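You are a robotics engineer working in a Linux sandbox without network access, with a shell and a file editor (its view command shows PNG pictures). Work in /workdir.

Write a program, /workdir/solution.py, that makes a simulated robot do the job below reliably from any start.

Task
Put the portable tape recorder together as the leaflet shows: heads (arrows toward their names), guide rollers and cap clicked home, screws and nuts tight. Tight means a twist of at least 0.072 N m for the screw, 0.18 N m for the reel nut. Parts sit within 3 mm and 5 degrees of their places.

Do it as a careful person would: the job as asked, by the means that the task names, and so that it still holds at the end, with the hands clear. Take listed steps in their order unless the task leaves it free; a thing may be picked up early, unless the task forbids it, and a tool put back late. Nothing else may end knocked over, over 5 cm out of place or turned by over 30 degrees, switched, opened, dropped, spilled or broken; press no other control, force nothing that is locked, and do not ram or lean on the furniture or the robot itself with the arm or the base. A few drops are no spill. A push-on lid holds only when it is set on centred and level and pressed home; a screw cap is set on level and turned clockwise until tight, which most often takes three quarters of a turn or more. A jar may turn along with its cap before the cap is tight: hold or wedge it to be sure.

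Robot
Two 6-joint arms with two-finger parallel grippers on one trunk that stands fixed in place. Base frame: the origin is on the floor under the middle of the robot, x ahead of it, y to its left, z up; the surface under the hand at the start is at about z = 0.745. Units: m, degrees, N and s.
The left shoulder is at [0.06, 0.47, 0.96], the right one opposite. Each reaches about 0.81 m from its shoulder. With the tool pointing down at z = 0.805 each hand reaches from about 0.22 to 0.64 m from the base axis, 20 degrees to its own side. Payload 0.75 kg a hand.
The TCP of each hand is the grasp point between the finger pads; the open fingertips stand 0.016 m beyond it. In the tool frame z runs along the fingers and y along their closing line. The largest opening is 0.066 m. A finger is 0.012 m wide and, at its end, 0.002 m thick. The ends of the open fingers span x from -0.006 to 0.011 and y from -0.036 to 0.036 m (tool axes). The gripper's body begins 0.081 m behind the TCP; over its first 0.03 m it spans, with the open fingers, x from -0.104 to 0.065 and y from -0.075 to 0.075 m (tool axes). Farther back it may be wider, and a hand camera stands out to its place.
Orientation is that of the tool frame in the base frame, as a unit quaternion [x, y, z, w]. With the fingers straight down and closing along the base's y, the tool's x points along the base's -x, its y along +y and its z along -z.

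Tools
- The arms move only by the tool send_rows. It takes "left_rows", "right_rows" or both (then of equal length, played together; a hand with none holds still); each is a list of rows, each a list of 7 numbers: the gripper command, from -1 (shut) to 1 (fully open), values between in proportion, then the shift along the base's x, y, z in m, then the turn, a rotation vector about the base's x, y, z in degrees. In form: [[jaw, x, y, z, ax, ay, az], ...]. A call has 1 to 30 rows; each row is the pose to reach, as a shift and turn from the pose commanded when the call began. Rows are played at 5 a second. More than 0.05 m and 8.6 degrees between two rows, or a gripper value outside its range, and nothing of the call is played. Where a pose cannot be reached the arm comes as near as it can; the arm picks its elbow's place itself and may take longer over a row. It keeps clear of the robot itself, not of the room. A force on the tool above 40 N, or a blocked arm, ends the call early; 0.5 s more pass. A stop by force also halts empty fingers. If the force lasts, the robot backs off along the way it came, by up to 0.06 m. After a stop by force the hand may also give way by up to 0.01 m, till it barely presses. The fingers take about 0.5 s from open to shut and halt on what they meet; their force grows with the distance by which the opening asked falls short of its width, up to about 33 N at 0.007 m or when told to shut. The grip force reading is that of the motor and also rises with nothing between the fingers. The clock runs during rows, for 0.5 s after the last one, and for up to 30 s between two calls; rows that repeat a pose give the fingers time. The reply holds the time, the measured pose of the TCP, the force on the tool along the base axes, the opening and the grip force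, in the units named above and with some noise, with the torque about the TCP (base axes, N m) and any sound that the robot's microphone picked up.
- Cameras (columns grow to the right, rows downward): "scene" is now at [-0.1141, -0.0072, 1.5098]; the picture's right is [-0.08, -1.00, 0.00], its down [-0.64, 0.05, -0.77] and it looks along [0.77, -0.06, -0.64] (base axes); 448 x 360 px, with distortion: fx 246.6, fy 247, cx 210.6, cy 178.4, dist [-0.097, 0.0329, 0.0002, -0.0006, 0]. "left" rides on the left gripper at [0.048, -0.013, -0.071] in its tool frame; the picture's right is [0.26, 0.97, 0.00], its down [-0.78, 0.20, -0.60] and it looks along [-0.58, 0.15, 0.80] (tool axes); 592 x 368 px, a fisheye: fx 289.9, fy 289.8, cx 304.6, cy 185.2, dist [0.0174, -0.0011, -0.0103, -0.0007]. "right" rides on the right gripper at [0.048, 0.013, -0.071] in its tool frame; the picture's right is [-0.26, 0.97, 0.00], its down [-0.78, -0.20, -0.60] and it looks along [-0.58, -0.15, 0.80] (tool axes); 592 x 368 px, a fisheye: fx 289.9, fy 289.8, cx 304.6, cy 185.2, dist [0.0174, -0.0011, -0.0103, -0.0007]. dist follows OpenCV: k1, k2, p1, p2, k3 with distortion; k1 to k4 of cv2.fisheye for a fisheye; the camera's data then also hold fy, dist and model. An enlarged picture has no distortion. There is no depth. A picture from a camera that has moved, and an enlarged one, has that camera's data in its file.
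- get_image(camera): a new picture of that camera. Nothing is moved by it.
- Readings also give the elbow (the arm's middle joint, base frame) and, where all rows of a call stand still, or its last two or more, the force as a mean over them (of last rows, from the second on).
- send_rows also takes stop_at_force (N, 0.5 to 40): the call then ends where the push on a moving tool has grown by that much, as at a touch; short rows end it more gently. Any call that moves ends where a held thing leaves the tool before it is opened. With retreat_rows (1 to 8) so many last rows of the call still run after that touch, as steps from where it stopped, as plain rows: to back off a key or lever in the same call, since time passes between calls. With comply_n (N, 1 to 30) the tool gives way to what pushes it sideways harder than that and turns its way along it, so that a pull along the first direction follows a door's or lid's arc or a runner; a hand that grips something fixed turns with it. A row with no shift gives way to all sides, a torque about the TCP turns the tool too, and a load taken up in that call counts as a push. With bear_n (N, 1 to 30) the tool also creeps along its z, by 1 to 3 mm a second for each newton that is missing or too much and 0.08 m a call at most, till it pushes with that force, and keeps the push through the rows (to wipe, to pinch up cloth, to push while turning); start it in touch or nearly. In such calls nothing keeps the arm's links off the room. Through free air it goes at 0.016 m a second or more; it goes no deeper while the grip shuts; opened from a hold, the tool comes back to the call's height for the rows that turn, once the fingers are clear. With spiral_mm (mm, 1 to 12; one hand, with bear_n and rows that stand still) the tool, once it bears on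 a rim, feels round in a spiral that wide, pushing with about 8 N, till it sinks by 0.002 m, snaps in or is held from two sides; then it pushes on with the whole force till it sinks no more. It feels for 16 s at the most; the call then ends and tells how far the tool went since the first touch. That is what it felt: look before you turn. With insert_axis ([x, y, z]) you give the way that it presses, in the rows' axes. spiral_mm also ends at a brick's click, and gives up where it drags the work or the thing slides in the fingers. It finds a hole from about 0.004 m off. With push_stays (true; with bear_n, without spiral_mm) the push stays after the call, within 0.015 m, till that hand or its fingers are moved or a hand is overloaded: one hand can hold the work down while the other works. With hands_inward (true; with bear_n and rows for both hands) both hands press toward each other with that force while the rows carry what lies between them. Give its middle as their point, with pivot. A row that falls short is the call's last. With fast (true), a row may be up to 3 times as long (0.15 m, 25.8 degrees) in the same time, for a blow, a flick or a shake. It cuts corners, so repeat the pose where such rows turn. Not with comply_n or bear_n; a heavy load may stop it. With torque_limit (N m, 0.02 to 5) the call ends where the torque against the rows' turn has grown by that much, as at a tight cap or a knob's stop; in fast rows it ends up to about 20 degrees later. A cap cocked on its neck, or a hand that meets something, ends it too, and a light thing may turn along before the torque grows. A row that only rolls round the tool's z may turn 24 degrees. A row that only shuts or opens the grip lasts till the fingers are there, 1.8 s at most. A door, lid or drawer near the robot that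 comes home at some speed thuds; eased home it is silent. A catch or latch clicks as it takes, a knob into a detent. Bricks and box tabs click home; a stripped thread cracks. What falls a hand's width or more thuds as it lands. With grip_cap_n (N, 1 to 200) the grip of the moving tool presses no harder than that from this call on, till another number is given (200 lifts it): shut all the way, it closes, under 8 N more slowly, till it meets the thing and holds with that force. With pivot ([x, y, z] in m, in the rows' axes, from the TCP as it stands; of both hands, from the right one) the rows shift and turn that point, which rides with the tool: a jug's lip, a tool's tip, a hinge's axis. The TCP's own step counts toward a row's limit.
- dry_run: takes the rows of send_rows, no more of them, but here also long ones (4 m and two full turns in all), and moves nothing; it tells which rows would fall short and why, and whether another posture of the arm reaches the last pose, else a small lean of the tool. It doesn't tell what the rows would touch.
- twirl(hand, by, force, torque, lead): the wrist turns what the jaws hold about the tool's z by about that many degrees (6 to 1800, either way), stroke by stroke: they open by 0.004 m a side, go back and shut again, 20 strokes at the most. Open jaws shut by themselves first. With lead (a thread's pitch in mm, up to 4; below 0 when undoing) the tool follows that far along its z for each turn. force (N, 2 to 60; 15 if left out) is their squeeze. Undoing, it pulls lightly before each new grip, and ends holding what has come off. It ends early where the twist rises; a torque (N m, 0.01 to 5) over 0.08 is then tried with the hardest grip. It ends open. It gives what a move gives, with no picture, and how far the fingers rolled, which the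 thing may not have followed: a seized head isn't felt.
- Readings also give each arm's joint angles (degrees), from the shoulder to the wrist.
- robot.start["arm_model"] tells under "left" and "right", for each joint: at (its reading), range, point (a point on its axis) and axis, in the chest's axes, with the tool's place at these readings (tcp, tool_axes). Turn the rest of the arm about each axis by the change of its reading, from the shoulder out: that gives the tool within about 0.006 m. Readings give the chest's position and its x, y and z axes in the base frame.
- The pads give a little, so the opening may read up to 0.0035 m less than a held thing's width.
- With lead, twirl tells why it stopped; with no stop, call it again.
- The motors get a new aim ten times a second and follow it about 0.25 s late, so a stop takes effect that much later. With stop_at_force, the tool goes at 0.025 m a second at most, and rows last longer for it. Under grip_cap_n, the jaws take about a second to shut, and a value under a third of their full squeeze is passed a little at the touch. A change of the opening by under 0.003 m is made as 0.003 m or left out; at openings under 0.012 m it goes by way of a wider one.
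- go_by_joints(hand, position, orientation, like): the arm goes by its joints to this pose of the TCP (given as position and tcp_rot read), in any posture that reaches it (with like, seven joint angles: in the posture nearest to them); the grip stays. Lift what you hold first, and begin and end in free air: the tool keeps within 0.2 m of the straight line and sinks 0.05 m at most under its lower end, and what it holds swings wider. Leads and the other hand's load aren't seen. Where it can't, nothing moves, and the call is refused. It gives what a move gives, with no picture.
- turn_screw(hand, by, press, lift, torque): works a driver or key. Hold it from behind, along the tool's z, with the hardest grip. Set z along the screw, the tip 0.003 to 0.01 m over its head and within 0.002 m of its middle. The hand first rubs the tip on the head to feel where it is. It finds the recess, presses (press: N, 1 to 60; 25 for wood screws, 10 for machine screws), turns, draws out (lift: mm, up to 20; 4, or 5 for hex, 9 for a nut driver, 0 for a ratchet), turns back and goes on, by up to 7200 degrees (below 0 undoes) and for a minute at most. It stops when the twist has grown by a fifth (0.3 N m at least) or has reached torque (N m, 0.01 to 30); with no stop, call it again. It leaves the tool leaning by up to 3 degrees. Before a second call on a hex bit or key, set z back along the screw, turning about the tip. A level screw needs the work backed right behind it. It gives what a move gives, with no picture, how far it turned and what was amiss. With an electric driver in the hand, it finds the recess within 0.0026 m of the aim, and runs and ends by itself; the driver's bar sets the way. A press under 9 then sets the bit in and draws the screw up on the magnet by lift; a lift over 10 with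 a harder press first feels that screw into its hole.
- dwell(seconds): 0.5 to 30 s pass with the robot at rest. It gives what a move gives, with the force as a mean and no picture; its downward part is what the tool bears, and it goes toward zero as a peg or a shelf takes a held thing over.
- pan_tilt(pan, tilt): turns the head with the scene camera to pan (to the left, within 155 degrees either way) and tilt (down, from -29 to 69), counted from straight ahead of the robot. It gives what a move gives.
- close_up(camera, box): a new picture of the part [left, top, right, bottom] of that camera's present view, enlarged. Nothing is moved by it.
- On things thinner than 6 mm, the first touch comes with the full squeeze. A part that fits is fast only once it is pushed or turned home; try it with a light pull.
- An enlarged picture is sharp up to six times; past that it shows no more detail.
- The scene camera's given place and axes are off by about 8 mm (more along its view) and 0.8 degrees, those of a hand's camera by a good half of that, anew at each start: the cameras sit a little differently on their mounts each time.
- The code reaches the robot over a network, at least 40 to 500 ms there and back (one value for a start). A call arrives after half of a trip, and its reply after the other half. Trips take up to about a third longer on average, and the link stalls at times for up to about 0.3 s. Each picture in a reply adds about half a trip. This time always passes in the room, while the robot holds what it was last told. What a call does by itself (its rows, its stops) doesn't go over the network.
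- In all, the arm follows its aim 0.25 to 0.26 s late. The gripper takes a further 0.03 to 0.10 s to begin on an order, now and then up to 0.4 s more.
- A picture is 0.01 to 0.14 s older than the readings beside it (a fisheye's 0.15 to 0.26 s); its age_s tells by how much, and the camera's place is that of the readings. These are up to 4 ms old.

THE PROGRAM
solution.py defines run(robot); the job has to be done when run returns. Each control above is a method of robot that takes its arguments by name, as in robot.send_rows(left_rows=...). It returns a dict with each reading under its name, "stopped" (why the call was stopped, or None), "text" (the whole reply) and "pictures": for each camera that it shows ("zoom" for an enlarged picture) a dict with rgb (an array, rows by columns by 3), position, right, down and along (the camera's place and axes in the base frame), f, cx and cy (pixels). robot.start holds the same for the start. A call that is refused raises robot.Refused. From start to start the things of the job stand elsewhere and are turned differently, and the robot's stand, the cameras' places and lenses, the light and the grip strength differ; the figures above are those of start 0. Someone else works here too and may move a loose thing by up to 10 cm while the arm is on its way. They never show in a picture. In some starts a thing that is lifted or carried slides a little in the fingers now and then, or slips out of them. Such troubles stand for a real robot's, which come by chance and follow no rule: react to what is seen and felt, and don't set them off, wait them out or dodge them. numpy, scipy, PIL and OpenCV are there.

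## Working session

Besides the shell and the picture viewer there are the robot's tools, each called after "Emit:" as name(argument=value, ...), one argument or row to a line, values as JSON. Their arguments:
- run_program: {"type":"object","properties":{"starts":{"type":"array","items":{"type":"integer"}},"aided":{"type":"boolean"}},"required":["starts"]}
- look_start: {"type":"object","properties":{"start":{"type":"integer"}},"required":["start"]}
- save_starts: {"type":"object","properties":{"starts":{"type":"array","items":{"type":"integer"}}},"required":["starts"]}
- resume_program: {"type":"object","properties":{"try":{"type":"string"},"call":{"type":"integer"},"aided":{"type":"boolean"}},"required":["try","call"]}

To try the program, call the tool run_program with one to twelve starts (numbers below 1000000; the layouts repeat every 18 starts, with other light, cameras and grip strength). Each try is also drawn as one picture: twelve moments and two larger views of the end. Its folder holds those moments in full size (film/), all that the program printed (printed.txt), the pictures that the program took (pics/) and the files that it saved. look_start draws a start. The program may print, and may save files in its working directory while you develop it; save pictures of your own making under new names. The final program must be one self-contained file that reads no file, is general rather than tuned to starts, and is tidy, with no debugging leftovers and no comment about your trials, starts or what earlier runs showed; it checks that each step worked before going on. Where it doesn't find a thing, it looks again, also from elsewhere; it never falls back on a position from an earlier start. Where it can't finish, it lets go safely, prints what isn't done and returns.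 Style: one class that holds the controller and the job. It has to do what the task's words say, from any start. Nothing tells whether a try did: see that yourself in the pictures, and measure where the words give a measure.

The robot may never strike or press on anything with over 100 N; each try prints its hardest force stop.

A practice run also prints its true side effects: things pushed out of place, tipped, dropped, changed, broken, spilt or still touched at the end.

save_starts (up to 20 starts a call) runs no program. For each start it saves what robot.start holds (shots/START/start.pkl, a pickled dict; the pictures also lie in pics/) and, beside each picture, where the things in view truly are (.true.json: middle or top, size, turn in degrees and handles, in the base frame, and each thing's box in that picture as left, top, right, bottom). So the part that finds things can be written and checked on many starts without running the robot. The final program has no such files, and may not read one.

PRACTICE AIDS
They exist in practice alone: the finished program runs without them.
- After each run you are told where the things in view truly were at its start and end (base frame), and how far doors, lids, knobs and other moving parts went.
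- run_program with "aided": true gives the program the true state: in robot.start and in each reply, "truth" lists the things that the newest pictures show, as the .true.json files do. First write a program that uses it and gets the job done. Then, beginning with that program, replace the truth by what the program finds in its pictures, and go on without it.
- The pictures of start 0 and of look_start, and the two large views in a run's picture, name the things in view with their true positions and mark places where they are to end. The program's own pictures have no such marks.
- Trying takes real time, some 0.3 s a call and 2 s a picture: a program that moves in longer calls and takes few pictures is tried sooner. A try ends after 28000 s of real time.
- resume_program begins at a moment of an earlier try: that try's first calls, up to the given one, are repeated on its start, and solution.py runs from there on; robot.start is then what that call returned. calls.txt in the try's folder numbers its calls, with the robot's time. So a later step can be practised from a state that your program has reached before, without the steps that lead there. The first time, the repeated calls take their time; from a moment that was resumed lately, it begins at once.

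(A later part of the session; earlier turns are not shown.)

Emit:
run_program(
  starts=[270,271,272,273,274,276,277,279,280,282,284,286],
)

```text
start 270: the program ran to its end; ended at 2785 s after 1833 calls; force stops 0; side effects: none; picture: runs/037_start270/film.png
truly, at the start (base frame, m): portable tape recorder middle [0.585, -0.114, 0.798], turned -91.0 degrees; head cover middle [0.429, -0.203, 0.762], turned -88.0 degrees; reel table middle [0.457, 0.185, 0.752], turned 179.0 degrees; empty reel middle [0.664, 0.161, 0.75], turned -64.0 degrees; reel table middle [0.496, -0.374, 0.752], turned -73.0 degrees; empty reel middle [0.632, -0.369, 0.75], turned 117.0 degrees; capstan sleeve middle [0.314, -0.44, 0.755], turned 68.0 degrees; pinch roller middle [0.343, -0.355, 0.753], turned 30.0 degrees; erase head middle [0.371, 0.275, 0.754], turned -96.0 degrees; record head middle [0.52, 0.16, 0.754], turned 148.0 degrees; playback head middle [0.435, 0.069, 0.754], turned -12.0 degrees; screw middle [0.378, 0.183, 0.748], turned 62.0 degrees; screw middle [0.407, -0.083, 0.748], turned 180.0 degrees; guide roller middle [0.405, 0.015, 0.754], turned 158.0 degrees; guide roller middle [0.427, -0.348, 0.754], turned -58.0 degrees; roller cap middle [0.391, 0.066, 0.751], turned 137.0 degrees
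truly, at the end (base frame, m): portable tape recorder middle [0.585, -0.114, 0.798], turned -91.0 degrees; head cover middle [0.53, -0.094, 0.832], turned -92.0 degrees; reel table middle [0.631, -0.187, 0.822], turned -126.0 degrees; empty reel middle [0.631, -0.187, 0.834], turned -121.0 degrees; reel table middle [0.634, -0.043, 0.822], turned -155.0 degrees; empty reel middle [0.634, -0.043, 0.834], turned 96.0 degrees; pinch roller middle [0.507, -0.197, 0.823], turned 118.0 degrees; erase head middle [0.532, -0.061, 0.829], turned -91.0 degrees; record head middle [0.531, -0.095, 0.829], turned -92.0 degrees; playback head middle [0.53, -0.129, 0.829], turned -92.0 degrees; screw middle [0.532, -0.031, 0.843], turned 95.0 degrees; screw middle [0.529, -0.159, 0.843], turned -110.0 degrees; guide roller middle [0.544, 0.013, 0.824], turned 125.0 degrees; guide roller middle [0.537, -0.239, 0.824], turned -52.0 degrees; roller cap middle [0.507, -0.197, 0.837], turned 165.0 degrees; reel nut middle [0.63, -0.187, 0.847], turned -11.0 degrees
erase head: the erase head is not where it was

start 271: the program ran to its end; ended at 2693 s after 1626 calls; force stops 0; side effects: none; picture: runs/037_start271/film.png
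truly, at the start (base frame, m): portable tape recorder middle [0.547, 0.007, 0.798], turned -87.0 degrees; head cover middle [0.412, -0.23, 0.762], turned 168.0 degrees; reel table middle [0.411, 0.405, 0.752], turned 76.0 degrees; empty reel middle [0.565, 0.324, 0.75], turned 12.0 degrees; reel table middle [0.541, -0.206, 0.752], turned -150.0 degrees; empty reel middle [0.676, -0.302, 0.75], turned -98.0 degrees; capstan sleeve middle [0.319, -0.301, 0.755], turned -53.0 degrees; pinch roller middle [0.383, -0.325, 0.753], turned -74.0 degrees; erase head middle [0.483, 0.193, 0.754], turned 15.0 degrees; record head middle [0.34, 0.29, 0.754], turned 77.0 degrees; playback head middle [0.357, 0.34, 0.754], turned 113.0 degrees; screw middle [0.453, 0.334, 0.748], turned 4.0 degrees; screw middle [0.341, 0.126, 0.748], turned -107.0 degrees; guide roller middle [0.393, 0.116, 0.754], turned 151.0 degrees; guide roller middle [0.61, -0.191, 0.754], turned 69.0 degrees; roller cap middle [0.394, 0.208, 0.751], turned 76.0 degrees
truly, at the end (base frame, m): portable tape recorder middle [0.547, 0.007, 0.798], turned -87.0 degrees; head cover middle [0.492, 0.021, 0.832], turned -87.0 degrees; reel table middle [0.59, 0.082, 0.822], turned 143.0 degrees; empty reel middle [0.59, 0.082, 0.834], turned -19.0 degrees; reel table middle [0.599, -0.062, 0.822], turned 165.0 degrees; empty reel middle [0.599, -0.062, 0.834], turned -26.0 degrees; pinch roller middle [0.476, -0.082, 0.823], turned 10.0 degrees; erase head middle [0.49, 0.056, 0.829], turned -87.0 degrees; record head middle [0.492, 0.022, 0.829], turned -86.0 degrees; playback head middle [0.494, -0.012, 0.829], turned -86.0 degrees; screw middle [0.488, 0.086, 0.843], turned 179.0 degrees; screw middle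 [0.495, -0.042, 0.843], turned -110.0 degrees; guide roller middle [0.495, 0.13, 0.824], turned 89.0 degrees; guide roller middle [0.51, -0.121, 0.824], turned 71.0 degrees; roller cap middle [0.477, -0.082, 0.837], turned 178.0 degrees; reel nut middle [0.599, -0.062, 0.847], turned -53.0 degrees

start 272: the program ran to its end; ended at 2308 s after 1670 calls; force stops 0; side effects: none; picture: runs/037_start272/film.png
truly, at the start (base frame, m): portable tape recorder middle [0.514, -0.05, 0.798], turned -90.0 degrees; head cover middle [0.358, -0.173, 0.762], turned -92.0 degrees; reel table middle [0.482, 0.183, 0.752], turned 44.0 degrees; empty reel middle [0.636, 0.228, 0.75], turned -152.0 degrees; reel table middle [0.282, -0.384, 0.752], turned -173.0 degrees; empty reel middle [0.552, -0.285, 0.75], turned -4.0 degrees; capstan sleeve middle [0.61, -0.378, 0.755], turned 66.0 degrees; pinch roller middle [0.421, -0.38, 0.753], turned 92.0 degrees; erase head middle [0.279, -0.03, 0.754], turned -80.0 degrees; record head middle [0.383, 0.179, 0.754], turned 34.0 degrees; playback head middle [0.363, -0.02, 0.754], turned 38.0 degrees; screw middle [0.333, -0.06, 0.748], turned 86.0 degrees; screw middle [0.266, 0.232, 0.749], turned 41.0 degrees; guide roller middle [0.364, 0.075, 0.754], turned -112.0 degrees; guide roller middle [0.383, -0.291, 0.754], turned 160.0 degrees; roller cap middle [0.438, 0.252, 0.751], turned -80.0 degrees
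truly, at the end (base frame, m): portable tape recorder middle [0.513, -0.049, 0.798], turned -91.0 degrees; head cover middle [0.459, -0.03, 0.832], turned -91.0 degrees; reel table middle [0.561, 0.023, 0.822], turned 96.0 degrees; empty reel middle [0.561, 0.023, 0.834], turned 169.0 degrees; reel table middle [0.559, -0.121, 0.822], turned 15.0 degrees; empty reel middle [0.56, -0.121, 0.834], turned 30.0 degrees; capstan sleeve middle [0.46, -0.133, 0.825], turned -156.0 degrees; pinch roller middle [0.436, -0.133, 0.823], turned -177.0 degrees; erase head middle [0.459, 0.004, 0.829], turned -91.0 degrees; record head middle [0.458, -0.03, 0.829], turned -92.0 degrees; playback head middle [0.458, -0.064, 0.829], turned -91.0 degrees; screw middle [0.459, 0.034, 0.843], turned 72.0 degrees; screw middle [0.458, -0.094, 0.843], turned 115.0 degrees; guide roller middle [0.47, 0.078, 0.824], turned -151.0 degrees; guide roller middle [0.467, -0.174, 0.824], turned 138.0 degrees; roller cap middle [0.436, -0.133, 0.837], turned 19.0 degrees

start 273: the program ran to its end; ended at 2766 s after 1727 calls; force stops 0; side effects: none; picture: runs/037_start273/film.png
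truly, at the start (base frame, m): portable tape recorder middle [0.54, -0.064, 0.798], turned -81.0 degrees; head cover middle [0.352, -0.135, 0.762], turned -88.0 degrees; reel table middle [0.298, 0.276, 0.752], turned 22.0 degrees; empty reel middle [0.569, 0.286, 0.75], turned -170.0 degrees; reel table middle [0.438, -0.37, 0.752], turned 110.0 degrees; empty reel middle [0.573, -0.343, 0.75], turned -79.0 degrees; capstan sleeve middle [0.319, -0.297, 0.755], turned 143.0 degrees; pinch roller middle [0.452, -0.298, 0.753], turned 30.0 degrees; erase head middle [0.446, 0.317, 0.754], turned -68.0 degrees; record head middle [0.381, 0.134, 0.754], turned 155.0 degrees; playback head middle [0.274, 0.196, 0.754], turned 132.0 degrees; screw middle [0.344, 0.12, 0.748], turned -67.0 degrees; screw middle [0.311, -0.373, 0.749], turned -17.0 degrees; guide roller middle [0.343, 0.2, 0.754], turned -24.0 degrees; guide roller middle [0.351, -0.38, 0.754], turned 100.0 degrees; roller cap middle [0.402, 0.357, 0.751], turned -77.0 degrees
truly, at the end (base frame, m): portable tape recorder middle [0.54, -0.064, 0.798], turned -82.0 degrees; head cover middle [0.485, -0.054, 0.832], turned -82.0 degrees; reel table middle [0.576, 0.014, 0.822], turned 143.0 degrees; empty reel middle [0.576, 0.015, 0.834], turned -16.0 degrees; reel table middle [0.598, -0.128, 0.822], turned -171.0 degrees; empty reel middle [0.597, -0.127, 0.834], turned 10.0 degrees; capstan sleeve middle [0.502, -0.155, 0.825], turned 62.0 degrees; pinch roller middle [0.478, -0.159, 0.823], turned 109.0 degrees; erase head middle [0.479, -0.02, 0.829], turned -81.0 degrees; record head middle [0.484, -0.054, 0.83], turned -82.0 degrees; playback head middle [0.489, -0.087, 0.829], turned -81.0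 degrees; screw middle [0.474, 0.01, 0.843], turned 156.0 degrees; screw middle [0.493, -0.117, 0.843], turned -80.0 degrees; guide roller middle [0.477, 0.055, 0.824], turned 18.0 degrees; guide roller middle [0.515, -0.195, 0.824], turned 9.0 degrees; roller cap middle [0.478, -0.159, 0.837], turned 81.0 degrees
head cover: stopped in row 4 (right hand): the held thing left the tool; the commanded pose is now the measured one

start 274: the program ran to its end; ended at 1101 s after 518 calls; force stops 0; side effects: none; picture: runs/037_start274/film.png
truly, at the start (base frame, m): portable tape recorder middle [0.644, -0.066, 0.798], turned 75.0 degrees; head cover middle [0.453, -0.207, 0.762], turned -88.0 degrees; reel table middle [0.562, 0.248, 0.752], turned 114.0 degrees; empty reel middle [0.717, 0.219, 0.75], turned 85.0 degrees; reel table middle [0.549, -0.4, 0.752], turned 109.0 degrees; empty reel middle [0.697, -0.355, 0.75], turned 35.0 degrees; capstan sleeve middle [0.376, -0.42, 0.755], turned 152.0 degrees; pinch roller middle [0.453, -0.323, 0.753], turned 15.0 degrees; erase head middle [0.458, 0.038, 0.754], turned 47.0 degrees; record head middle [0.351, -0.063, 0.754], turned 45.0 degrees; playback head middle [0.482, 0.223, 0.754], turned 89.0 degrees; screw middle [0.417, 0.252, 0.748], turned 167.0 degrees; screw middle [0.42, -0.411, 0.748], turned -108.0 degrees; guide roller middle [0.583, 0.325, 0.754], turned 110.0 degrees; guide roller middle [0.572, -0.308, 0.754], turned 85.0 degrees; roller cap middle [0.456, -0.098, 0.751], turned -36.0 degrees
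truly, at the end (base frame, m): portable tape recorder middle [0.527, -0.042, 0.798], turned 89.0 degrees; head cover middle [0.515, -0.316, 0.762], turned -119.0 degrees; reel table middle [0.562, 0.248, 0.752], turned 114.0 degrees; empty reel middle [0.717, 0.219, 0.75], turned 85.0 degrees; reel table middle [0.549, -0.4, 0.752], turned 109.0 degrees; empty reel middle [0.697, -0.355, 0.75], turned 35.0 degrees; capstan sleeve middle [0.376, -0.42, 0.755], turned 152.0 degrees; pinch roller middle [0.453, -0.323, 0.753], turned 15.0 degrees; erase head middle [0.144, 0.117, 0.055], turned -179.0 degrees; record head middle [0.351, -0.063, 0.754], turned 45.0 degrees; playback head middle [0.482, 0.223, 0.754], turned 89.0 degrees; screw middle [0.417, 0.252, 0.748], turned 167.0 degrees; screw middle [0.42, -0.411, 0.748], turned -108.0 degrees; guide roller middle [0.583, 0.325, 0.754], turned 110.0 degrees; guide roller middle [0.572, -0.308, 0.754], turned 85.0 degrees; roller cap middle [0.408, -0.3, 0.751], turned -55.0 degrees
erase head: stopped in row 22 (left hand): the held thing left the tool; the commanded pose is now the measured one
erase head: the erase head is nowhere to be seen
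erase head: the erase head is nowhere to be seen
erase head: the erase head is nowhere to be seen
erase head: the erase head is nowhere to be seen
erase head: the erase head is nowhere to be seen

start 276: the program ran to its end; ended at 2576 s after 1873 calls; force stops 0; side effects: none; picture: runs/037_start276/film.png
truly, at the start (base frame, m): portable tape recorder middle [0.59, -0.037, 0.798], turned -92.0 degrees; head cover middle [0.394, -0.112, 0.762], turned -94.0 degrees; reel table middle [0.476, 0.233, 0.752], turned 15.0 degrees; empty reel middle [0.638, 0.264, 0.75], turned -51.0 degrees; reel table middle [0.408, -0.303, 0.752], turned -143.0 degrees; empty reel middle [0.6, -0.301, 0.75], turned 16.0 degrees; capstan sleeve middle [0.298, 0.041, 0.755], turned -81.0 degrees; pinch roller middle [0.432, 0.066, 0.753], turned 6.0 degrees; erase head middle [0.449, 0.012, 0.754], turned 16.0 degrees; record head middle [0.407, 0.255, 0.754], turned -123.0 degrees; playback head middle [0.396, 0.201, 0.754], turned 162.0 degrees; screw middle [0.298, -0.003, 0.748], turned 159.0 degrees; screw middle [0.305, 0.08, 0.748], turned 131.0 degrees; guide roller middle [0.438, 0.115, 0.754], turned -75.0 degrees; guide roller middle [0.455, -0.381, 0.754], turned -174.0 degrees; roller cap middle [0.347, 0.374, 0.751], turned -36.0 degrees
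truly, at the end (base frame, m): portable tape recorder middle [0.59, -0.037, 0.798], turned -92.0 degrees; head cover middle [0.537, -0.017, 0.832], turned -93.0 degrees; reel table middle [0.64, 0.033, 0.822], turned 87.0 degrees; empty reel middle [0.64, 0.034, 0.834], turned -80.0 degrees; reel table middle [0.635, -0.11, 0.822], turned 136.0 degrees; empty reel middle [0.635, -0.11, 0.834], turned -39.0 degrees; capstan sleeve middle [0.536, -0.12, 0.825], turned -151.0 degrees; pinch roller middle [0.512, -0.119, 0.823], turned -55.0 degrees; erase head middle [0.537, 0.017, 0.829], turned -92.0 degrees; record head middle [0.536, -0.017, 0.829], turned -92.0 degrees; playback head middle [0.535, -0.051, 0.829], turned -92.0 degrees; screw middle [0.538, 0.047, 0.843], turned -169.0 degrees; screw middle [0.534, -0.081, 0.843], turned -75.0 degrees; guide roller middle [0.55, 0.091, 0.824], turned -110.0 degrees; guide roller middle [0.541, -0.161, 0.824], turned -61.0 degrees; roller cap middle [0.512, -0.119, 0.837], turned -12.0 degrees
head cover: the head cover is not where it was

start 277: the program ran to its end; ended at 1010 s after 693 calls; force stops 0; side effects: none; picture: runs/037_start277/film.png
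truly, at the start (base frame, m): portable tape recorder middle [0.514, -0.05, 0.798], turned -90.0 degrees; head cover middle [0.363, -0.054, 0.762], turned -87.0 degrees; reel table middle [0.38, 0.183, 0.752], turned 110.0 degrees; empty reel middle [0.624, 0.303, 0.75], turned -164.0 degrees; reel table middle [0.447, -0.308, 0.752], turned 89.0 degrees; empty reel middle [0.585, -0.317, 0.75], turned -129.0 degrees; capstan sleeve middle [0.355, -0.357, 0.755], turned -145.0 degrees; pinch roller middle [0.368, -0.224, 0.753], turned -21.0 degrees; erase head middle [0.347, -0.161, 0.754], turned -3.0 degrees; record head middle [0.417, 0.35, 0.754], turned 0.0 degrees; playback head middle [0.292, 0.228, 0.754], turned -155.0 degrees; screw middle [0.42, -0.255, 0.748], turned -96.0 degrees; screw middle [0.458, 0.19, 0.749], turned -34.0 degrees; guide roller middle [0.336, 0.321, 0.754], turned -125.0 degrees; guide roller middle [0.316, -0.391, 0.754], turned -166.0 degrees; roller cap middle [0.36, 0.066, 0.751], turned -105.0 degrees
truly, at the end (base frame, m): portable tape recorder middle [0.515, -0.05, 0.798], turned -90.0 degrees; head cover middle [0.465, -0.032, 0.832], turned -87.0 degrees; reel table middle [0.38, 0.183, 0.752], turned 110.0 degrees; empty reel middle [0.624, 0.303, 0.75], turned -164.0 degrees; reel table middle [0.447, -0.308, 0.752], turned 89.0 degrees; empty reel middle [0.585, -0.317, 0.75], turned -129.0 degrees; capstan sleeve middle [0.355, -0.357, 0.755], turned -145.0 degrees; pinch roller middle [0.368, -0.224, 0.753], turned -21.0 degrees; erase head middle [0.46, 0.002, 0.829], turned -91.0 degrees; record head middle [0.46, -0.032, 0.829], turned -90.0 degrees; playback head middle [0.46, -0.066, 0.829], turned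 -90.0 degrees; screw middle [0.46, 0.032, 0.843], turned 151.0 degrees; screw middle [0.473, -0.091, 0.852], turned 122.0 degrees; guide roller middle [0.336, 0.321, 0.754], turned -125.0 degrees; guide roller middle [0.316, -0.391, 0.754], turned -166.0 degrees; roller cap middle [0.36, 0.066, 0.751], turned -105.0 degrees
record head: the record head is not where it was
screw: the screw stands on the rim of its hole
screw: the screw does not show on its place
screw: a place to look from is out of reach
screw: the screw is not where it was
screw: the screw is not where it was
screw: the screw is not where it was

start 279: the program ran to its end; ended at 714 s after 561 calls; force stops 1, the hardest at 45 N; side effects: none; picture: runs/037_start279/film.png
truly, at the start (base frame, m): portable tape recorder middle [0.564, -0.054, 0.798], turned -86.0 degrees; head cover middle [0.384, -0.116, 0.762], turned 98.0 degrees; reel table middle [0.42, 0.221, 0.752], turned 86.0 degrees; empty reel middle [0.58, 0.269, 0.75], turned 50.0 degrees; reel table middle [0.369, -0.324, 0.752], turned 5.0 degrees; empty reel middle [0.574, -0.293, 0.75], turned -92.0 degrees; capstan sleeve middle [0.466, -0.3, 0.755], turned 108.0 degrees; pinch roller middle [0.457, -0.354, 0.753], turned -90.0 degrees; erase head middle [0.35, 0.048, 0.754], turned 20.0 degrees; record head middle [0.295, 0.316, 0.754], turned -117.0 degrees; playback head middle [0.362, 0.17, 0.754], turned 96.0 degrees; screw middle [0.34, 0.23, 0.748], turned -167.0 degrees; screw middle [0.243, -0.106, 0.748], turned -176.0 degrees; guide roller middle [0.375, 0.318, 0.754], turned 103.0 degrees; guide roller middle [0.284, -0.291, 0.754], turned 14.0 degrees; roller cap middle [0.394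, 0.065, 0.751], turned -49.0 degrees
truly, at the end (base frame, m): portable tape recorder middle [0.578, -0.043, 0.798], turned -86.0 degrees; head cover middle [0.384, -0.116, 0.762], turned 98.0 degrees; reel table middle [0.42, 0.221, 0.752], turned 86.0 degrees; empty reel middle [0.58, 0.269, 0.75], turned 50.0 degrees; reel table middle [0.369, -0.324, 0.752], turned 5.0 degrees; empty reel middle [0.574, -0.293, 0.75], turned -92.0 degrees; capstan sleeve middle [0.466, -0.3, 0.755], turned 108.0 degrees; pinch roller middle [0.457, -0.354, 0.753], turned -90.0 degrees; erase head middle [0.52, 0.005, 0.829], turned -86.0 degrees; record head middle [0.522, -0.029, 0.829], turned -85.0 degrees; playback head middle [0.495, -0.065, 0.824], turned -179.0 degrees; screw middle [0.34, 0.23, 0.748], turned -167.0 degrees; screw middle [0.243, -0.106, 0.748], turned -176.0 degrees; guide roller middle [0.375, 0.318, 0.754], turned 103.0 degrees; guide roller middle [0.284, -0.291, 0.754], turned 14.0 degrees; roller cap middle [0.394, 0.065, 0.751], turned -49.0 degrees
playback head: the playback head is not where it was
playback head: the playback head does not show on its place
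playback head: the playback head does not show on its place
playback head: the playback head does not show on its place
playback head: stopped in row 1 (right hand): the force on the tool passed its limit at 45 N (the readings are from after the stop); the commanded pose is now the measured one
playback head: the playback head does not show on its place

start 280: the program ran to its end; ended at 2612 s after 1886 calls; force stops 0; side effects: none; picture: runs/037_start280/film.png
truly, at the start (base frame, m): portable tape recorder middle [0.665, 0.1, 0.798], turned -94.0 degrees; head cover middle [0.494, 0.085, 0.762], turned -95.0 degrees; reel table middle [0.433, 0.452, 0.752], turned 173.0 degrees; empty reel middle [0.666, 0.346, 0.75], turned -172.0 degrees; reel table middle [0.406, -0.169, 0.752], turned 11.0 degrees; empty reel middle [0.602, -0.146, 0.75], turned -81.0 degrees; capstan sleeve middle [0.667, -0.24, 0.755], turned -88.0 degrees; pinch roller middle [0.469, -0.036, 0.753], turned 30.0 degrees; erase head middle [0.345, 0.035, 0.754], turned -72.0 degrees; record head middle [0.445, 0.287, 0.754], turned -139.0 degrees; playback head middle [0.346, 0.363, 0.754], turned 81.0 degrees; screw middle [0.39, 0.4, 0.749], turned 157.0 degrees; screw middle [0.5, 0.354, 0.748], turned -88.0 degrees; guide roller middle [0.451, 0.362, 0.754], turned -114.0 degrees; guide roller middle [0.483, -0.211, 0.754], turned 155.0 degrees; roller cap middle [0.644, 0.471, 0.751], turned 159.0 degrees
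truly, at the end (base frame, m): portable tape recorder middle [0.531, 0.085, 0.798], turned -91.0 degrees; head cover middle [0.476, 0.105, 0.832], turned -91.0 degrees; reel table middle [0.58, 0.157, 0.822], turned -137.0 degrees; empty reel middle [0.58, 0.157, 0.834], turned 160.0 degrees; reel table middle [0.578, 0.013, 0.822], turned 90.0 degrees; empty reel middle [0.579, 0.013, 0.834], turned -29.0 degrees; pinch roller middle [0.455, 0.001, 0.823], turned 14.0 degrees; erase head middle [0.477, 0.138, 0.829], turned -89.0 degrees; record head middle [0.477, 0.104, 0.829], turned -91.0 degrees; playback head middle [0.477, 0.07, 0.829], turned -90.0 degrees; screw middle [0.476, 0.04, 0.843], turned -179.0 degrees; screw middle [0.478, 0.168, 0.843], turned 26.0 degrees; guide roller middle [0.488, 0.212, 0.824], turned 157.0 degrees; guide roller middle [0.486, -0.04, 0.824], turned -152.0 degrees; roller cap middle [0.455, 0.001, 0.837], turned 140.0 degrees; reel nut middle [0.579, 0.157, 0.847], turned -109.0 degrees
record head: the record head is not where it was

start 282: the program ran to its end; ended at 2817 s after 1889 calls; force stops 0; side effects: none; picture: runs/037_start282/film.png
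truly, at the start (base frame, m): portable tape recorder middle [0.578, -0.031, 0.798], turned -77.0 degrees; head cover middle [0.396, -0.124, 0.762], turned -83.0 degrees; reel table middle [0.428, 0.201, 0.752], turned 4.0 degrees; empty reel middle [0.724, 0.251, 0.75], turned 135.0 degrees; reel table middle [0.319, -0.313, 0.752], turned 57.0 degrees; empty reel middle [0.636, -0.323, 0.75], turned 78.0 degrees; pinch roller middle [0.445, -0.293, 0.753], turned -102.0 degrees; erase head middle [0.301, 0.146, 0.754], turned -102.0 degrees; record head middle [0.398, 0.074, 0.754], turned -66.0 degrees; playback head middle [0.404, 0.353, 0.754], turned 134.0 degrees; screw middle [0.603, 0.244, 0.748], turned -84.0 degrees; screw middle [0.583, 0.178, 0.749], turned 20.0 degrees; guide roller middle [0.559, 0.255, 0.754], turned -107.0 degrees; guide roller middle [0.39, -0.327, 0.754], turned 2.0 degrees; roller cap middle [0.391, 0.007, 0.751], turned 116.0 degrees; reel nut middle [0.36, 0.221, 0.752], turned 3.0 degrees
truly, at the end (base frame, m): portable tape recorder middle [0.578, -0.031, 0.798], turned -77.0 degrees; head cover middle [0.521, -0.026, 0.832], turned -78.0 degrees; reel table middle [0.608, 0.05, 0.822], turned -54.0 degrees; empty reel middle [0.608, 0.05, 0.834], turned -53.0 degrees; reel table middle [0.64, -0.091, 0.822], turned -115.0 degrees; empty reel middle [0.641, -0.091, 0.834], turned -62.0 degrees; pinch roller middle [0.523, -0.131, 0.823], turned -139.0 degrees; erase head middle [0.513, 0.007, 0.829], turned -76.0 degrees; record head middle [0.521, -0.026, 0.829], turned -78.0 degrees; playback head middle [0.528, -0.059, 0.829], turned -77.0 degrees; screw middle [0.507, 0.037, 0.843], turned -79.0 degrees; screw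 middle [0.535, -0.088, 0.843], turned 150.0 degrees; guide roller middle [0.507, 0.082, 0.824], turned 168.0 degrees; guide roller middle [0.563, -0.164, 0.824], turned -55.0 degrees; roller cap middle [0.523, -0.131, 0.837], turned 90.0 degrees; reel nut middle [0.608, 0.05, 0.847], turned -75.0 degrees
playback head: the playback head is not where it was

start 284: the program ran to its end; ended at 2667 s after 1726 calls; force stops 0; side effects: none; picture: runs/037_start284/film.png
truly, at the start (base frame, m): portable tape recorder middle [0.58, 0.069, 0.798], turned -93.0 degrees; head cover middle [0.422, 0.006, 0.762], turned -88.0 degrees; reel table middle [0.35, 0.343, 0.752], turned 0.0 degrees; empty reel middle [0.645, 0.419, 0.75], turned -89.0 degrees; reel table middle [0.536, -0.231, 0.752], turned 159.0 degrees; empty reel middle [0.687, -0.254, 0.75], turned -49.0 degrees; capstan sleeve middle [0.312, -0.251, 0.755], turned 118.0 degrees; pinch roller middle [0.461, -0.266, 0.753], turned 125.0 degrees; erase head middle [0.313, 0.175, 0.759], turned 177.0 degrees; record head middle [0.503, 0.315, 0.754], turned -163.0 degrees; playback head middle [0.465, 0.401, 0.754], turned -57.0 degrees; screw middle [0.409, 0.16, 0.748], turned -162.0 degrees; screw middle [0.504, 0.399, 0.748], turned 173.0 degrees; guide roller middle [0.416, 0.116, 0.754], turned 152.0 degrees; guide roller middle [0.403, -0.199, 0.754], turned 58.0 degrees; roller cap middle [0.386, 0.264, 0.751], turned 111.0 degrees
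truly, at the end (base frame, m): portable tape recorder middle [0.58, 0.069, 0.798], turned -93.0 degrees; head cover middle [0.526, 0.091, 0.832], turned -94.0 degrees; reel table middle [0.632, 0.139, 0.822], turned 163.0 degrees; empty reel middle [0.632, 0.138, 0.834], turned -4.0 degrees; reel table middle [0.624, -0.006, 0.822], turned -85.0 degrees; empty reel middle [0.623, -0.005, 0.834], turned 7.0 degrees; pinch roller middle [0.5, -0.011, 0.823], turned -167.0 degrees; erase head middle [0.529, 0.124, 0.829], turned -93.0 degrees; record head middle [0.527, 0.09, 0.829], turned -93.0 degrees; playback head middle [0.525, 0.056, 0.829], turned -94.0 degrees; screw middle [0.523, 0.026, 0.843], turned -84.0 degrees; screw middle [0.53, 0.154, 0.843], turned -141.0 degrees; guide roller middle [0.543, 0.198, 0.824], turned 92.0 degrees; guide roller middle [0.528, -0.054, 0.824], turned -2.0 degrees; roller cap middle [0.5, -0.011, 0.837], turned 178.0 degrees; reel nut middle [0.632, 0.138, 0.847], turned 104.0 degrees

start 286: the program ran to its end; ended at 865 s after 732 calls; force stops 0; side effects: rec cover is still touched; picture: runs/037_start286/film.png
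truly, at the start (base frame, m): portable tape recorder middle [0.51, -0.068, 0.798], turned -90.0 degrees; head cover middle [0.35, -0.161, 0.762], turned -100.0 degrees; reel table middle [0.409, 0.288, 0.752], turned -106.0 degrees; empty reel middle [0.566, 0.212, 0.75], turned -79.0 degrees; reel table middle [0.374, -0.349, 0.752], turned 84.0 degrees; empty reel middle [0.509, -0.322, 0.75], turned -91.0 degrees; capstan sleeve middle [0.441, -0.411, 0.755], turned -25.0 degrees; pinch roller middle [0.289, -0.356, 0.753], turned 156.0 degrees; erase head middle [0.456, 0.135, 0.754], turned 95.0 degrees; record head middle [0.412, 0.15, 0.754], turned 0.0 degrees; playback head middle [0.331, 0.271, 0.754], turned 175.0 degrees; screw middle [0.312, -0.281, 0.749], turned -4.0 degrees; screw middle [0.338, 0.016, 0.748], turned 132.0 degrees; guide roller middle [0.342, -0.028, 0.754], turned 99.0 degrees; guide roller middle [0.371, -0.284, 0.754], turned -109.0 degrees; roller cap middle [0.258, 0.243, 0.751], turned -174.0 degrees
truly, at the end (base frame, m): portable tape recorder middle [0.51, -0.068, 0.798], turned -90.0 degrees; head cover middle [0.461, -0.05, 0.832], turned -93.0 degrees; reel table middle [0.409, 0.288, 0.752], turned -106.0 degrees; empty reel middle [0.566, 0.212, 0.75], turned -79.0 degrees; reel table middle [0.374, -0.349, 0.752], turned 84.0 degrees; empty reel middle [0.509, -0.322, 0.75], turned -91.0 degrees; capstan sleeve middle [0.441, -0.411, 0.755], turned -25.0 degrees; pinch roller middle [0.289, -0.356, 0.753], turned 156.0 degrees; erase head middle [0.455, -0.016, 0.829], turned -90.0 degrees; record head middle [0.455, -0.05, 0.829], turned -90.0 degrees; playback head middle [0.455, -0.084, 0.829], turned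 -90.0 degrees; screw middle [0.456, -0.114, 0.848], turned -49.0 degrees; screw middle [0.589, 0.021, 0.818], turned -20.0 degrees; guide roller middle [0.342, -0.028, 0.754], turned 99.0 degrees; guide roller middle [0.371, -0.284, 0.754], turned -109.0 degrees; roller cap middle [0.258, 0.243, 0.751], turned -174.0 degrees
screw: stopped in row 1 (right hand): the held thing left the tool; the commanded pose is now the measured one
screw: the screw is not between the fingers
screw: the screw is not between the fingers
screw: the screw is not between the fingers
screw: the screw is not between the fingers
screw: the screw is not between the fingers
```

```bash
cd /workdir/runs; grep -E "CRASH|END" 037*/log.txt | cut -c1-110; echo; grep -v "##" 037_start274/log.txt | awk '/TAKE erase/{f=1} f' | head -60 | cut -c1-200
```

```text
037_start270/log.txt:  2785 END 17 done; mishaps 1 cpu 103.93 MB 422
037_start271/log.txt:  2693 END 17 done; mishaps 0 cpu 95.31 MB 391
037_start272/log.txt:  2308 END 17 done; mishaps 0 cpu 86.18 MB 392
037_start273/log.txt:  2766 END 17 done; mishaps 1 cpu 100.2 MB 412
037_start274/log.txt:  1100 END 0 done; mishaps 6 cpu 227.66 MB 477
037_start276/log.txt:  2576 END 17 done; mishaps 1 cpu 98.47 MB 477
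037_start277/log.txt:  1010 END 5 done; mishaps 7 cpu 126.48 MB 470
037_start279/log.txt:   714 END 2 done; mishaps 6 cpu 110.91 MB 467
037_start280/log.txt:  2612 END 17 done; mishaps 1 cpu 161.02 MB 421
037_start282/log.txt:  2817 END 17 done; mishaps 1 cpu 97.39 MB 424
037_start284/log.txt:  2667 END 17 done; mishaps 0 cpu 101.94 MB 389
037_start286/log.txt:   865 END 4 done; mishaps 6 cpu 90.34 MB 421

   136 TAKE erase head left lean 105 cost 0.06 rise 0.0 last True end [456.6 149.2 754. ] 42 90 tilts 15 15 cpu 21.9
   150 look left -> v011
   150   rest erase head True 0.78 0.62 moved [ 0.71 -0.76 -0.42] at [461.6  32.5 753.5] tilt 90.08
   152   settle 1 calls, miss [-0.1 -0.1  0.8] of 1.5 Fz -0.1
   154 look left -> v012
   168   settle 12 calls, miss [0.3 0.3 1.1] of 0.6 Fz 1.0
   183   settle 13 calls, miss [0.4 0.3 0.4] of 0.6 Fz -2.7
   183   second 0.67 [-0.1  0.2  0.5  0.8 -0.5  0.1]
   184   grip 0 -> 16.8 33.3
   190 look left -> v013
   190   held 0.74 grip at [ 2.7  0.  14.1] slid [-0.26  0.03 -0.05] [0.2 0.5 0.6] gap 16.8
   193   settle 2 calls, miss [-0.6  0.2 -0.1] of 2 Fz 2.0
   196   grip 27 -> 26.7 0.1
   198 TAKE head cover right lean 10 cost 0.02 rise 0.0 last True end [ 514. -320.  745.] -120 0 tilts 10 10 cpu 23.74
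   212 look right -> v014
   212   rest head cover True 0.66 0.87 moved [ 1.5  1.3 -1. ] at [ 454.7 -210.7  761.1] tilt 0.56
   216   settle 2 calls, miss [0.7 0.7 0.6] of 1.5 Fz 1.5
   217 look right -> v015
   219   settle 1 calls, miss [ 0.3 -0.3  0.9] of 0.6 Fz 0.5
   223   settle 3 calls, miss [-0.4  0.2 -0.2] of 0.6 Fz 0.9
   223   second 0.9 [ 0.1  0.   0.7 -0.2 -0.6 -0. ]
   225   grip 0 -> 32.7 33.4
   231 look right -> v016
   231   held 0.93 grip at [ 3.   0.2 10.5] slid [0.39 0.16 0.28] [-0.3 -0.6 -0. ] gap 32.7
   233   settle 1 calls, miss [-1.2 -0.9 -0.1] of 2 Fz 0.6
   236   grip 42 -> 42.6 0.0
   250 look left -> v017
   250   rec True 0.79 294 [ 0.5 -1.4  0.5  0.2 -0.3  0.3]
   253   settle 1 calls, miss [-0.2  0.1 -0.9] of 1 Fz 2.4
   254   grip 0 -> 7.3 33.3
   262 look right -> v018
   262   rec True 0.75 199 [ 0.2 -0.4  0.6 -0.1  0.3  0. ]
   271   settle 7 calls, miss [-0.2  0.8 -1.4] of 1 Fz -1.8
   272   grip 0 -> 7.6 33.0
   279 TOW stopped in row 16 (left hand): the held thing left the tool; the commanded pose is now the measured one left [-69.7   3.7   0.1] of [-142.    5.   -0.] [-0.  0.  0.] 0.0 right [-43.   -1.7 
   282   grip 24 -> 24.1 0.0
   286   grip 24 -> 23.8 0.0
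   298 overview [1919  691] -> v019
   298   spot 0.11 [602.5 -82.7 833.1] 73.66
   298   things 0.74 block:1.50 emeel:1.46 emeel:1.45 reble:1.47 scver:1.18 hever:1.16 reble:1.09 piler:1.35 renut:1.37 renut:1.34 rocap:1.37 screw:1.34 screw:1.32 plead:1.34 guler:1.26 eread:1.26 cae
   298   things 0.81 
   298 SURVEY 18 rec [601.9 -70.6 813.8] 74.15 err [ 0.6 -0.   0.  -3.1 -2.2  1.6] [-1.  -0.1  0.2  0.4  0.4  2.6] [ 8.1 25.2 -0.6 -0.1  0.   0.5] cpu 43.29 MB 467
   298 BERTH [526.4 -61.7 813.8] 90.0
   330 look left -> v020
   330   rec True 0.74 207 [-0.1 -1.2 -0.6  0.2 -0.3  0.2]
   335   settle 3 calls, miss [ 0.1 -0.5 -0.7] of 1 Fz 1.6
   336   grip 0 -> 7.6 32.9
   343 look right -> v021
   343   rec True 0.74 195 [ 0.8  0.3 -0.6 -0.2  0.3 -0.1]
   347   settle 2 calls, miss [-0.2  0.6  0.2] of 1 Fz 1.0
   348   grip 0 -> 7.6 32.6
   355 TOW None left [-83.3  13.9  -0.5] of [-105.    0.   -0.] [ 20. -13.   0.] 7.9 right [-65.    1.7  -0.2] of [-68.  -6.   0.] [15. 12. -1.] 7.9
   359   grip 24 -> 23.8 0.1
   362   grip 24 -> 23.8 0.1
   374 overview [1919  691] -> v022
   374   spot 0.18 [533.8 -71.9 832.4] 79.61
   374   things 0.74 block:1.49 emeel:1.46 emeel:1.44 reble:1.48 scver:1.17 hever:1.16 reble:1.08 guler:1.27 piler:1.35 renut:1.38 renut:1.32 rocap:1.37 screw:1.35 screw:1.34 plead:1.34 caeve:1.20 ree
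   374   things 0.81 
   374 SURVEY 18 rec [534.  -60.8 813.7] 80.17 err [ 0.6 -0.   0.  -3.2 -2.2  1.6] [-1.  -0.2  0.2  0.4  0.3  2.6] [ 8.2 24.2 -0.6 -0.1  0.   0.6] cpu 66.26 MB 477
   374 BERTH [524.1 -59.6 813.7] 90.0
```

```bash
cd /workdir/runs; grep -v "##" 037_start279/log.txt | awk '/===== playback/{f=1} f' | grep -v "settle\|state at" | cut -c1-190 | head -150
```

```text
   284 ===== playback head 2 insert
   284 TAKE playback head left lean 85 cost 4.21 rise 0.0 last False end [362.  141.4 754. ] 27 90 tilts 5 5 cpu 38.21
   296 look left -> v028
   296   rest playback head True 0.79 0.62 moved [ 0.5   0.62 -0.15] at [358.9 169.8 753.8] tilt 90.02
   300 look left -> v029
   312   grip 0 -> 16.7 32.8
   318 look left -> v030
   318   held 0.74 grip at [ 2.9  0.1 14.2] slid [ 0.81  0.14 -0.07] [ 1.  -0.5  0.5] gap 16.7
   323   grip 27 -> 26.7 0.1
   324 TAKE playback head right lean -50 cost 1.71 rise 0.0 last True end [508.7 -74.3 822.1] -85 0 tilts 40 50 cpu 39.97
   337 look right -> v031
   337   rest playback head False 0.29 0.07 moved [27.3 32.1  4. ] at [389.3 168.1 758. ] tilt 115.98
   349 look left -> v032
   349   rest playback head False 0.38 0.0 moved [22.4  3.8 -0. ] at [384.4 139.8 754. ] tilt 90.0
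   349 MISHAP playback head: the playback head is not where it was
   349    in ['run', 'advance', 'insert', 'fetch', 'take', 'visit']
   350   grip 66 -> 65.6 0.0
   356 overview [1919  692] -> v033
   356   spot 0.84 [576.3 -53.  802.8] -85.24
   356   things 0.74 block:1.40 hever:1.41 emeel:1.48 emeel:1.46 reble:1.51 reble:1.45 scver:1.23 caeve:1.32 guler:1.41 piler:1.32 renut:1.30 rocap:1.34 screw:1.28 plead:1.28 renut:1.26 scre
   356 SURVEY 19 rec [567.2 -53.6 814. ] -85.42 err [ 0.18  0.02  0.02 -0.44  0.86  1.  ] [-0.1  0.   0.1  0.2  0.8 -1.6] [ 1.8  2.6 -0.5 -0.  -0.  -0.2] cpu 52.08 MB 417
   356 ===== playback head 2 insert
   356 TAKE playback head left lean -45 cost 5.01 rise 0.0 last True end [508.7 -74.3 822.1] -85 0 tilts 45 45 cpu 54.12
   378 look left -> v034
   378   rest playback head True 0.69 0.6 moved [ 0.16 -0.23  0.07] at [352.5  74.8 754.1] tilt 90.01
   381 look left -> v035
   389   second 0.7 [-0.5 -0.5  0.2 -1.2 -0.3  0.1]
   390   grip 0 -> 16.7 33.0
   400 look left -> v036
   400   held 0.65 grip at [ 4.8  0.1 13.8] slid [ 0.4   0.06 -0.42] [-0.6  0.5 -0.5] gap 16.7
   400   rec True 0.80 255 [ 0.1 -0.2 -0.2  0.1 -0.2 -0. ]
   402 look left -> v037
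   402   held 0.67 grip at [ 4.9  0.1 13.7] slid [ 0.08  0.01 -0.14] [-0.2  0.  -0. ] gap 16.7
   402   rec True 0.81 239 [-0.  -0.1 -0.   0.1 -0.  -0. ]
   406     creep False 4 0.0 0.4 3.9 | [-1.5 -0.3  4.4] 0.9 F [-2.  3. -2.]
   410     creep False 4 -0.4 1.6 -2.1 | [0.3 0.3 5.7] 0.1 F [ 2. -2. -1.]
   410 look left -> v038
   410   held 0.70 grip at [ 4.9  0.1 13.7] slid [-0.03 -0.02 -0.01] [0.1 0.1 0.2] gap 16.7
   410   rec True 0.82 237 [-0.   0.1  0.1  0.1 -0.   0. ]
   412     press 3 push 10 [-0.9 -0.5  2. ] 0.4 F [-3.  3.  7.]
   413     press 3 push 14 [-0.7 -0.4  1.8] 0.2 F [ 4. -3. 11.]
   414     press 3 push 18 [-0.8 -0.3  1.7] 0.1 F [ 2. -1. 16.]
   416     press 3 push 22 [-0.7 -0.3  1.6] 0.3 F [ 4. -1. 20.]
   417     press 3 push 26 [-0.7 -0.2  1.5] 0.2 F [ 4. -3. 25.]
   418     press 2 push 0 [-0.3 -0.4  2.5] 0.5 F [ 6. -6. -1.]
   419 look left -> v039
   419   held 0.72 grip at [ 5.   0.  13.5] slid [ 0.1  -0.01 -0.13] [0.1 0.5 0. ] gap 16.7
   419   rec True 0.81 239 [ 0.  -0.1 -0.   0.1 -0.   0. ]
   420     press 3 push 10 [-0.7 -0.1  2.1] 0.7 F [ 5. -3.  8.]
   421     press 3 push 15 [-0.7 -0.2  2. ] 0.7 F [ 5. -4. 12.]
   422     press 3 push 20 [-0.7 -0.2  1.8] 0.7 F [ 2. -2. 18.]
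   424     press 3 push 25 [-0.8  0.2  1.8] 0.8 F [ 3. -1. 23.]
   425     press 3 push 30 [-0.9  0.1  1.7] 0.9 F [ 7. -6. 28.]
   426     press 2 push 0 [-1.2 -0.3  2.1] 0.7 F [-4.  5. -1.]
   427 look left -> v040
   427   held 0.72 grip at [ 5.   0.  13.5] slid [ 0.03 -0.03 -0.01] [ 0.1  0.1 -0.1] gap 16.7
   427   rec True 0.83 242 [-0.   0.1 -0.1  0.  -0.   0. ]
   429     press 3 push 10 [-0.4 -0.1  2.3] 0.7 F [ 1. -0.  8.]
   430     press 3 push 16 [-0.5 -0.   2.2] 0.7 F [ 5. -3. 15.]
   432     press 3 push 22 [-0.6 -0.1  2.1] 0.9 F [ 8. -8. 20.]
   433     press 3 push 28 [-0.6 -0.2  2.1] 0.9 F [ 3. -3. 24.]
   434     press 3 push 34 [-1.   0.1  1.6] 0.7 F [-2.  0. 28.]
   435     press 2 push 0 [0.9 0.4 4.9] 1.0 F [-6.  5. -0.]
   438   grip 27 -> 26.5 0.0
   440 look left -> v041
   440   rec True 0.86 342 [ 0.3 -0.1 -0.  -0.1  0.  -0.1]
   440   MEASURE playback head False 0.59 [ 2.9  2.3 12.1] yaw 2.08 tilt 1.45 truth []
   440 MISHAP playback head: the playback head does not show on its place
   440    in ['run', 'advance', 'insert', 'inspect']
   442   grip 36.5 -> 36.6 0.0
   447 look left -> v042
   447   rec True 0.83 429 [ 0.1 -0.1 -0.7 -0.1 -0.1 -0. ]
   447   MEASURE playback head True 0.68 [ 1.9  2.4 11. ] yaw 4.51 tilt 2.02 truth []
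   451 overview [1919  692] -> v043
   451   spot 0.82 [576.3 -52.9 802.8] -85.26
   451   things 0.74 scver:1.25 block:1.40 hever:1.42 emeel:1.48 emeel:1.47 reble:1.51 reble:1.46 caeve:1.32 guler:1.41 piler:1.33 renut:1.30 rocap:1.34 screw:1.29 renut:1.26 screw:1.25 gule
   451 SURVEY 19 rec [566.9 -53.3 813.9] -85.39 err [ 0.19 -0.05  0.11 -0.44  0.85  0.94] [-0.   0.1  0.1  0.2  0.8 -1.6] [ 1.5  2.3 -0.6  0.  -0.  -0.1] cpu 68.98 MB 428
   451 ===== playback head 2 finish
   470 look right -> v044
   470   rec True 0.72 316 [ 0.1 -0.1  0.5 -0.4 -0.3 -0. ]
   470   MEASURE playback head False 0.3 [ 1.9  2.4 11. ] yaw 4.51 tilt 2.02 truth []
   470 MISHAP playback head: the playback head does not show on its place
   470    in ['run', 'advance', 'click', 'push_home', 'inspect']
   472   grip 49.6 -> 49.6 0.0
   481 look right -> v045
   481   rec True 0.86 294 [-0.1  0.1  0.2  0.2  0.2  0.1]
   481   MEASURE playback head True 0.63 [2.  2.3 9.2] yaw -85.56 tilt 8.41 truth []
   486 overview [1919  692] -> v046
   486   spot 0.82 [576.3 -52.9 802.7] -85.26
   486   things 0.74 scver:1.26 block:1.40 hever:1.41 emeel:1.48 emeel:1.47 reble:1.50 reble:1.45 caeve:1.30 guler:1.40 piler:1.33 renut:1.30 rocap:1.34 screw:1.29 renut:1.26 screw:1.25 gule
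   486 SURVEY 19 rec [567.3 -53.1 814. ] -85.33 err [ 0.22 -0.05  0.12 -0.43  0.84  0.92] [-0.1  0.1 -0.   0.2  0.8 -1.6] [ 1.2  2.7 -0.5 -0.  -0.  -0.1] cpu 80.24 MB 428
   486 ===== playback head 2 finish
   486 STROKE right 80 cost 0.52 tilt 19.99
   503 look right -> v047
   503   rec True 0.78 307 [ 0.1  0.5  0.7 -0.4  0.2 -0. ]
   503   MEASURE playback head True 0.42 [ 3.4 -0.8  6.4] yaw 2.24 tilt 3.12 truth []
   512   grip 0 -> 16.8 33.2
   515     swing 12 push 2 [ 31.3 -45.4   4.4] 160.3 F [2. 1. 5.]
   516   grip 27 -> 26.7 0.0
   519 look right -> v048
   519   rec True 0.72 366 [-0.3 -0.8  0.7  0.3  0.1  0.1]
   519   MEASURE playback head False 0.24 [ 3.4 -0.8  6.4] yaw 82.31 tilt 3.12 truth []
   519 MISHAP playback head: the playback head does not show on its place
   519    in ['run', 'advance', 'click', 'aim_head', 'unclasp', 'inspect']
   520   grip 36.7 -> 36.7 0.0
   527 look right -> v049
   527   rec True 0.82 315 [ 0.2 -0.3 -0.   0.1  0.  -0. ]
   527   MEASURE playback head False 0.17 [ 3.4 -0.8  6.4] yaw 82.31 tilt 3.12 truth []
   531 overview [1919  692] -> v050
   531   spot 0.82 [576.3 -52.9 802.7] -85.25
   531   things 0.74 block:1.40 hever:1.42 emeel:1.48 emeel:1.47 reble:1.51 reble:1.45 scver:1.24 caeve:1.30 guler:1.40 piler:1.32 renut:1.30 rocap:1.35 screw:1.29 renut:1.26 screw:1.26 gule
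   531   things 0.81 plead:0.96
   531 SURVEY 19 rec [567.3 -53.  813.9] -85.32 err [ 0.22 -0.05  0.12 -0.43  0.85  0.91] [-0.1  0.2 -0.1  0.2  0.8 -1.7] [ 1.1  2.7 -0.6 -0.  -0.  -0.1] cpu 93.79 MB 467
   531 ===== playback head 2 insert
   531 TAKE playback head right lean -60 cost 3.28 rise 0.0 last True end [508.8 -73.8 822. ] -85 0 tilts 30 60 cpu 95.97
   553 look right -> v051
   553   rest playback head True 0.5 0.52 moved [-2.3  0.5  0.6] at [ 473.7 -106.4  824.2] tilt 89.93
   558 look right -> v052
   573   grip 0 -> 17.0 33.4
   583 look right -> v053
   583   held 0.54 0.53 grip at [ 3.2 -0.  12.4] slid [ 0.22 -0.04 -0.62] [-1.4  2.   0.6] gap 16.8
   583   rec True 0.80 287 [-0.2 -0.3 -0.2 -0.   0.1  0.2]
   586 look right -> v054
   586   held 0.54 0.55 grip at [ 3.3 -0.  12.3] slid [ 0.05  0.   -0.06] [-0.3  0.2 -0.1] gap 16.8
   586   rec True 0.80 275 [ 0.   0.2  0.1  0.1  0.  -0. ]
   592     creep True 1 -0.2 0.1 2.6 | [-0.2 -0.3  7.5] 0.5 F [-6. -4.  2.]
   592     creep True 0 -0.4 0.2 1.0 | [-0.2 -0.3  7.5] 0.5 F [-6. -4.  2.]
   593 look right -> v055
   593   held 0.50 0.53 grip at [ 3.3 -0.  12.2] slid [ 0.04  0.03 -0.06] [-0.  -0.2  0.2] gap 16.8
   593   rec True 0.68 0.72 262 [-0.2 -0.4 -0.   0.   0.1  0.1]
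   595     press 3 push 10 [ 1.8 -1.   0.1] 1.1 F [-1.  1.  6.]
   596     press 3 push 14 [ 1.4 -0.5 -0.1] 0.5 F [-3. -3. 16.]
   597     press 3 push 18 [ 1.2 -0.5 -0.6] 0.5 F [-2. -2. 20.]
   598     press 3 push 22 [ 1.3 -0.5 -0.6] 0.5 F [-6. -3. 25.]
   600     press 3 push 26 [ 1.3 -0.5 -0.7] 0.5 F [ 2. -0. 29.]
   601     press 2 push 0 [ 1.7  1.2 -0.1] 0.5 F [-6. -2.  1.]
   602 look right -> v056
   602   held 0.48 0.54 grip at [ 3.3 -0.  12.4] slid [-0.01  0.01  0.14] [ 0.7 -2.2  0.4] gap 16.8
   602   rec True 0.72 272 [0.1 0.2 0.2 0.1 0.  0. ]
   613     press 3 push 10 [-0.1  0.2  3.1] 0.9 F [ 6.  5. 12.]
   614     press 3 push 15 [0.  0.5 3.1] 0.9 F [ 8.  6. 16.]
   615     press 3 push 20 [-0.1  0.6  2.8] 0.9 F [10.  8. 22.]
   617     press 3 push 25 [0.  0.7 2.7] 0.8 F [12. 10. 26.]
   618     press 3 push 30 [0.2 0.9 2.6] 0.8 F [15. 10. 32.]
   619     press 2 push 0 [0.1 0.7 3.4] 1.0 F [2. 2. 2.]
   620 look right -> v057
   620   held 0.48 0.44 grip at [ 3.7  0.1 11.5] slid [ 0.41  0.11 -0.87] [-0.4  2.8  0.5] gap 16.8
   620   rec True 0.81 264 [-0.  -0.3 -0.2 -0.   0.1  0.1]
   625     press 3 push 10 [-0.07 -0.88  0.81] 0.3 F [4. 2. 7.]
   626     press 3 push 16 [ 0.18 -0.67  0.23] 0.4 F [ 2. -1. 16.]
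```

```bash
cd /workdir/runs; grep -v "##" 037_start279/log.txt | awk '$1>=626' | grep -v "settle\|state at\|  rec \|things" | cut -c1-150 | head -50; cd ../dev; cat pics.py; python3 pics.py 037_start279 36 38 39 40 41 42 44 45 47 48 54 57
```

```text
   626     press 3 push 16 [ 0.18 -0.67  0.23] 0.4 F [ 2. -1. 16.]
   627     press 3 push 22 [ 0.26 -0.61  0.16] 0.4 F [ 2.  0. 24.]
   628     press 3 push 28 [ 0.29 -0.59  0.04] 0.4 F [ 4.  2. 29.]
   630     press 3 push 34 [ 0.2  -0.48 -0.07] 0.4 F [ 7.  3. 36.]
   631     press 2 push 0 [-0.7 -1.5  0.5] 0.7 F [-2. -2.  1.]
   632   grip 27 -> 26.9 0.1
   635 look right -> v058
   635   MEASURE playback head True 0.51 [-3.6 -1.6 -0.6] yaw -176.24 tilt 7.27 truth []
   635 ===== playback head 2 finish
   635 STROKE right -40 cost 6.03 tilt 19.98
   644 look right -> v059
   644   MEASURE playback head True 0.56 [-2.5  0.5 -0.5] yaw -179.14 tilt 9.7 truth []
   662   grip 0 -> 16.8 32.0
   664     swing 7 push 2 [-1.9  4.3  9.9] 159.9 F [7. 5. 0.]
   665   grip 27 -> 26.9 0.1
   668 look right -> v060
   668   MEASURE playback head True 0.51 [-0.4  2.8 -0.6] yaw -39.79 tilt 2.75 truth []
   668 STROKE right 40 cost 0.34 tilt 19.97
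   671 look right -> v061
   671   MEASURE playback head True 0.54 [-0.3  2.8 -0.7] yaw 139.81 tilt 2.61 truth []
   692 MISHAP playback head: stopped in row 1 (right hand): the force on the tool passed its limit at 45 N (the readings are from after the stop); the
   693   grip 36.9 -> 36.7 0.0
   699 overview [1919  692] -> v062
   699   spot 0.78 [590.1 -41.8 802.7] -85.45
   699 SURVEY 19 rec [581.1 -41.7 813.9] -85.51 err [ 0.23 -0.05  0.13 -0.43  0.85  0.91] [-0.1  0.2 -0.1  0.2  0.8 -1.7] [ 0.9  2.8 -0.6 -0.  -0.  -0
   699 ===== playback head 2 finish
   699 STROKE right 0 cost 5.78 tilt 19.97
   714 look right -> v063
   714   MEASURE playback head False 0.13 [-0.3  2.8 -0.7] yaw 139.81 tilt 2.61 truth []
   714 MISHAP playback head: the playback head does not show on its place
   714    in ['run', 'advance', 'click', 'aim_head', 'clasp', 'inspect']
   714 ENOUGH
   714 END 2 done; mishaps 6 cpu 110.91 MB 467
from dbg import *
R='/workdir/runs/'+sys.argv[1]+'/'
ims=[]
for n in sys.argv[2:]:
    f=glob.glob(R+'v%03d_*.jpg'%int(n))[0];im=cv2.imread(f)[...,::-1].copy();cv2.putText(im,n,(10,30),0,1,(255,255,0),2);ims.append(im)
sheet(ims,3,size=(592,592))
```

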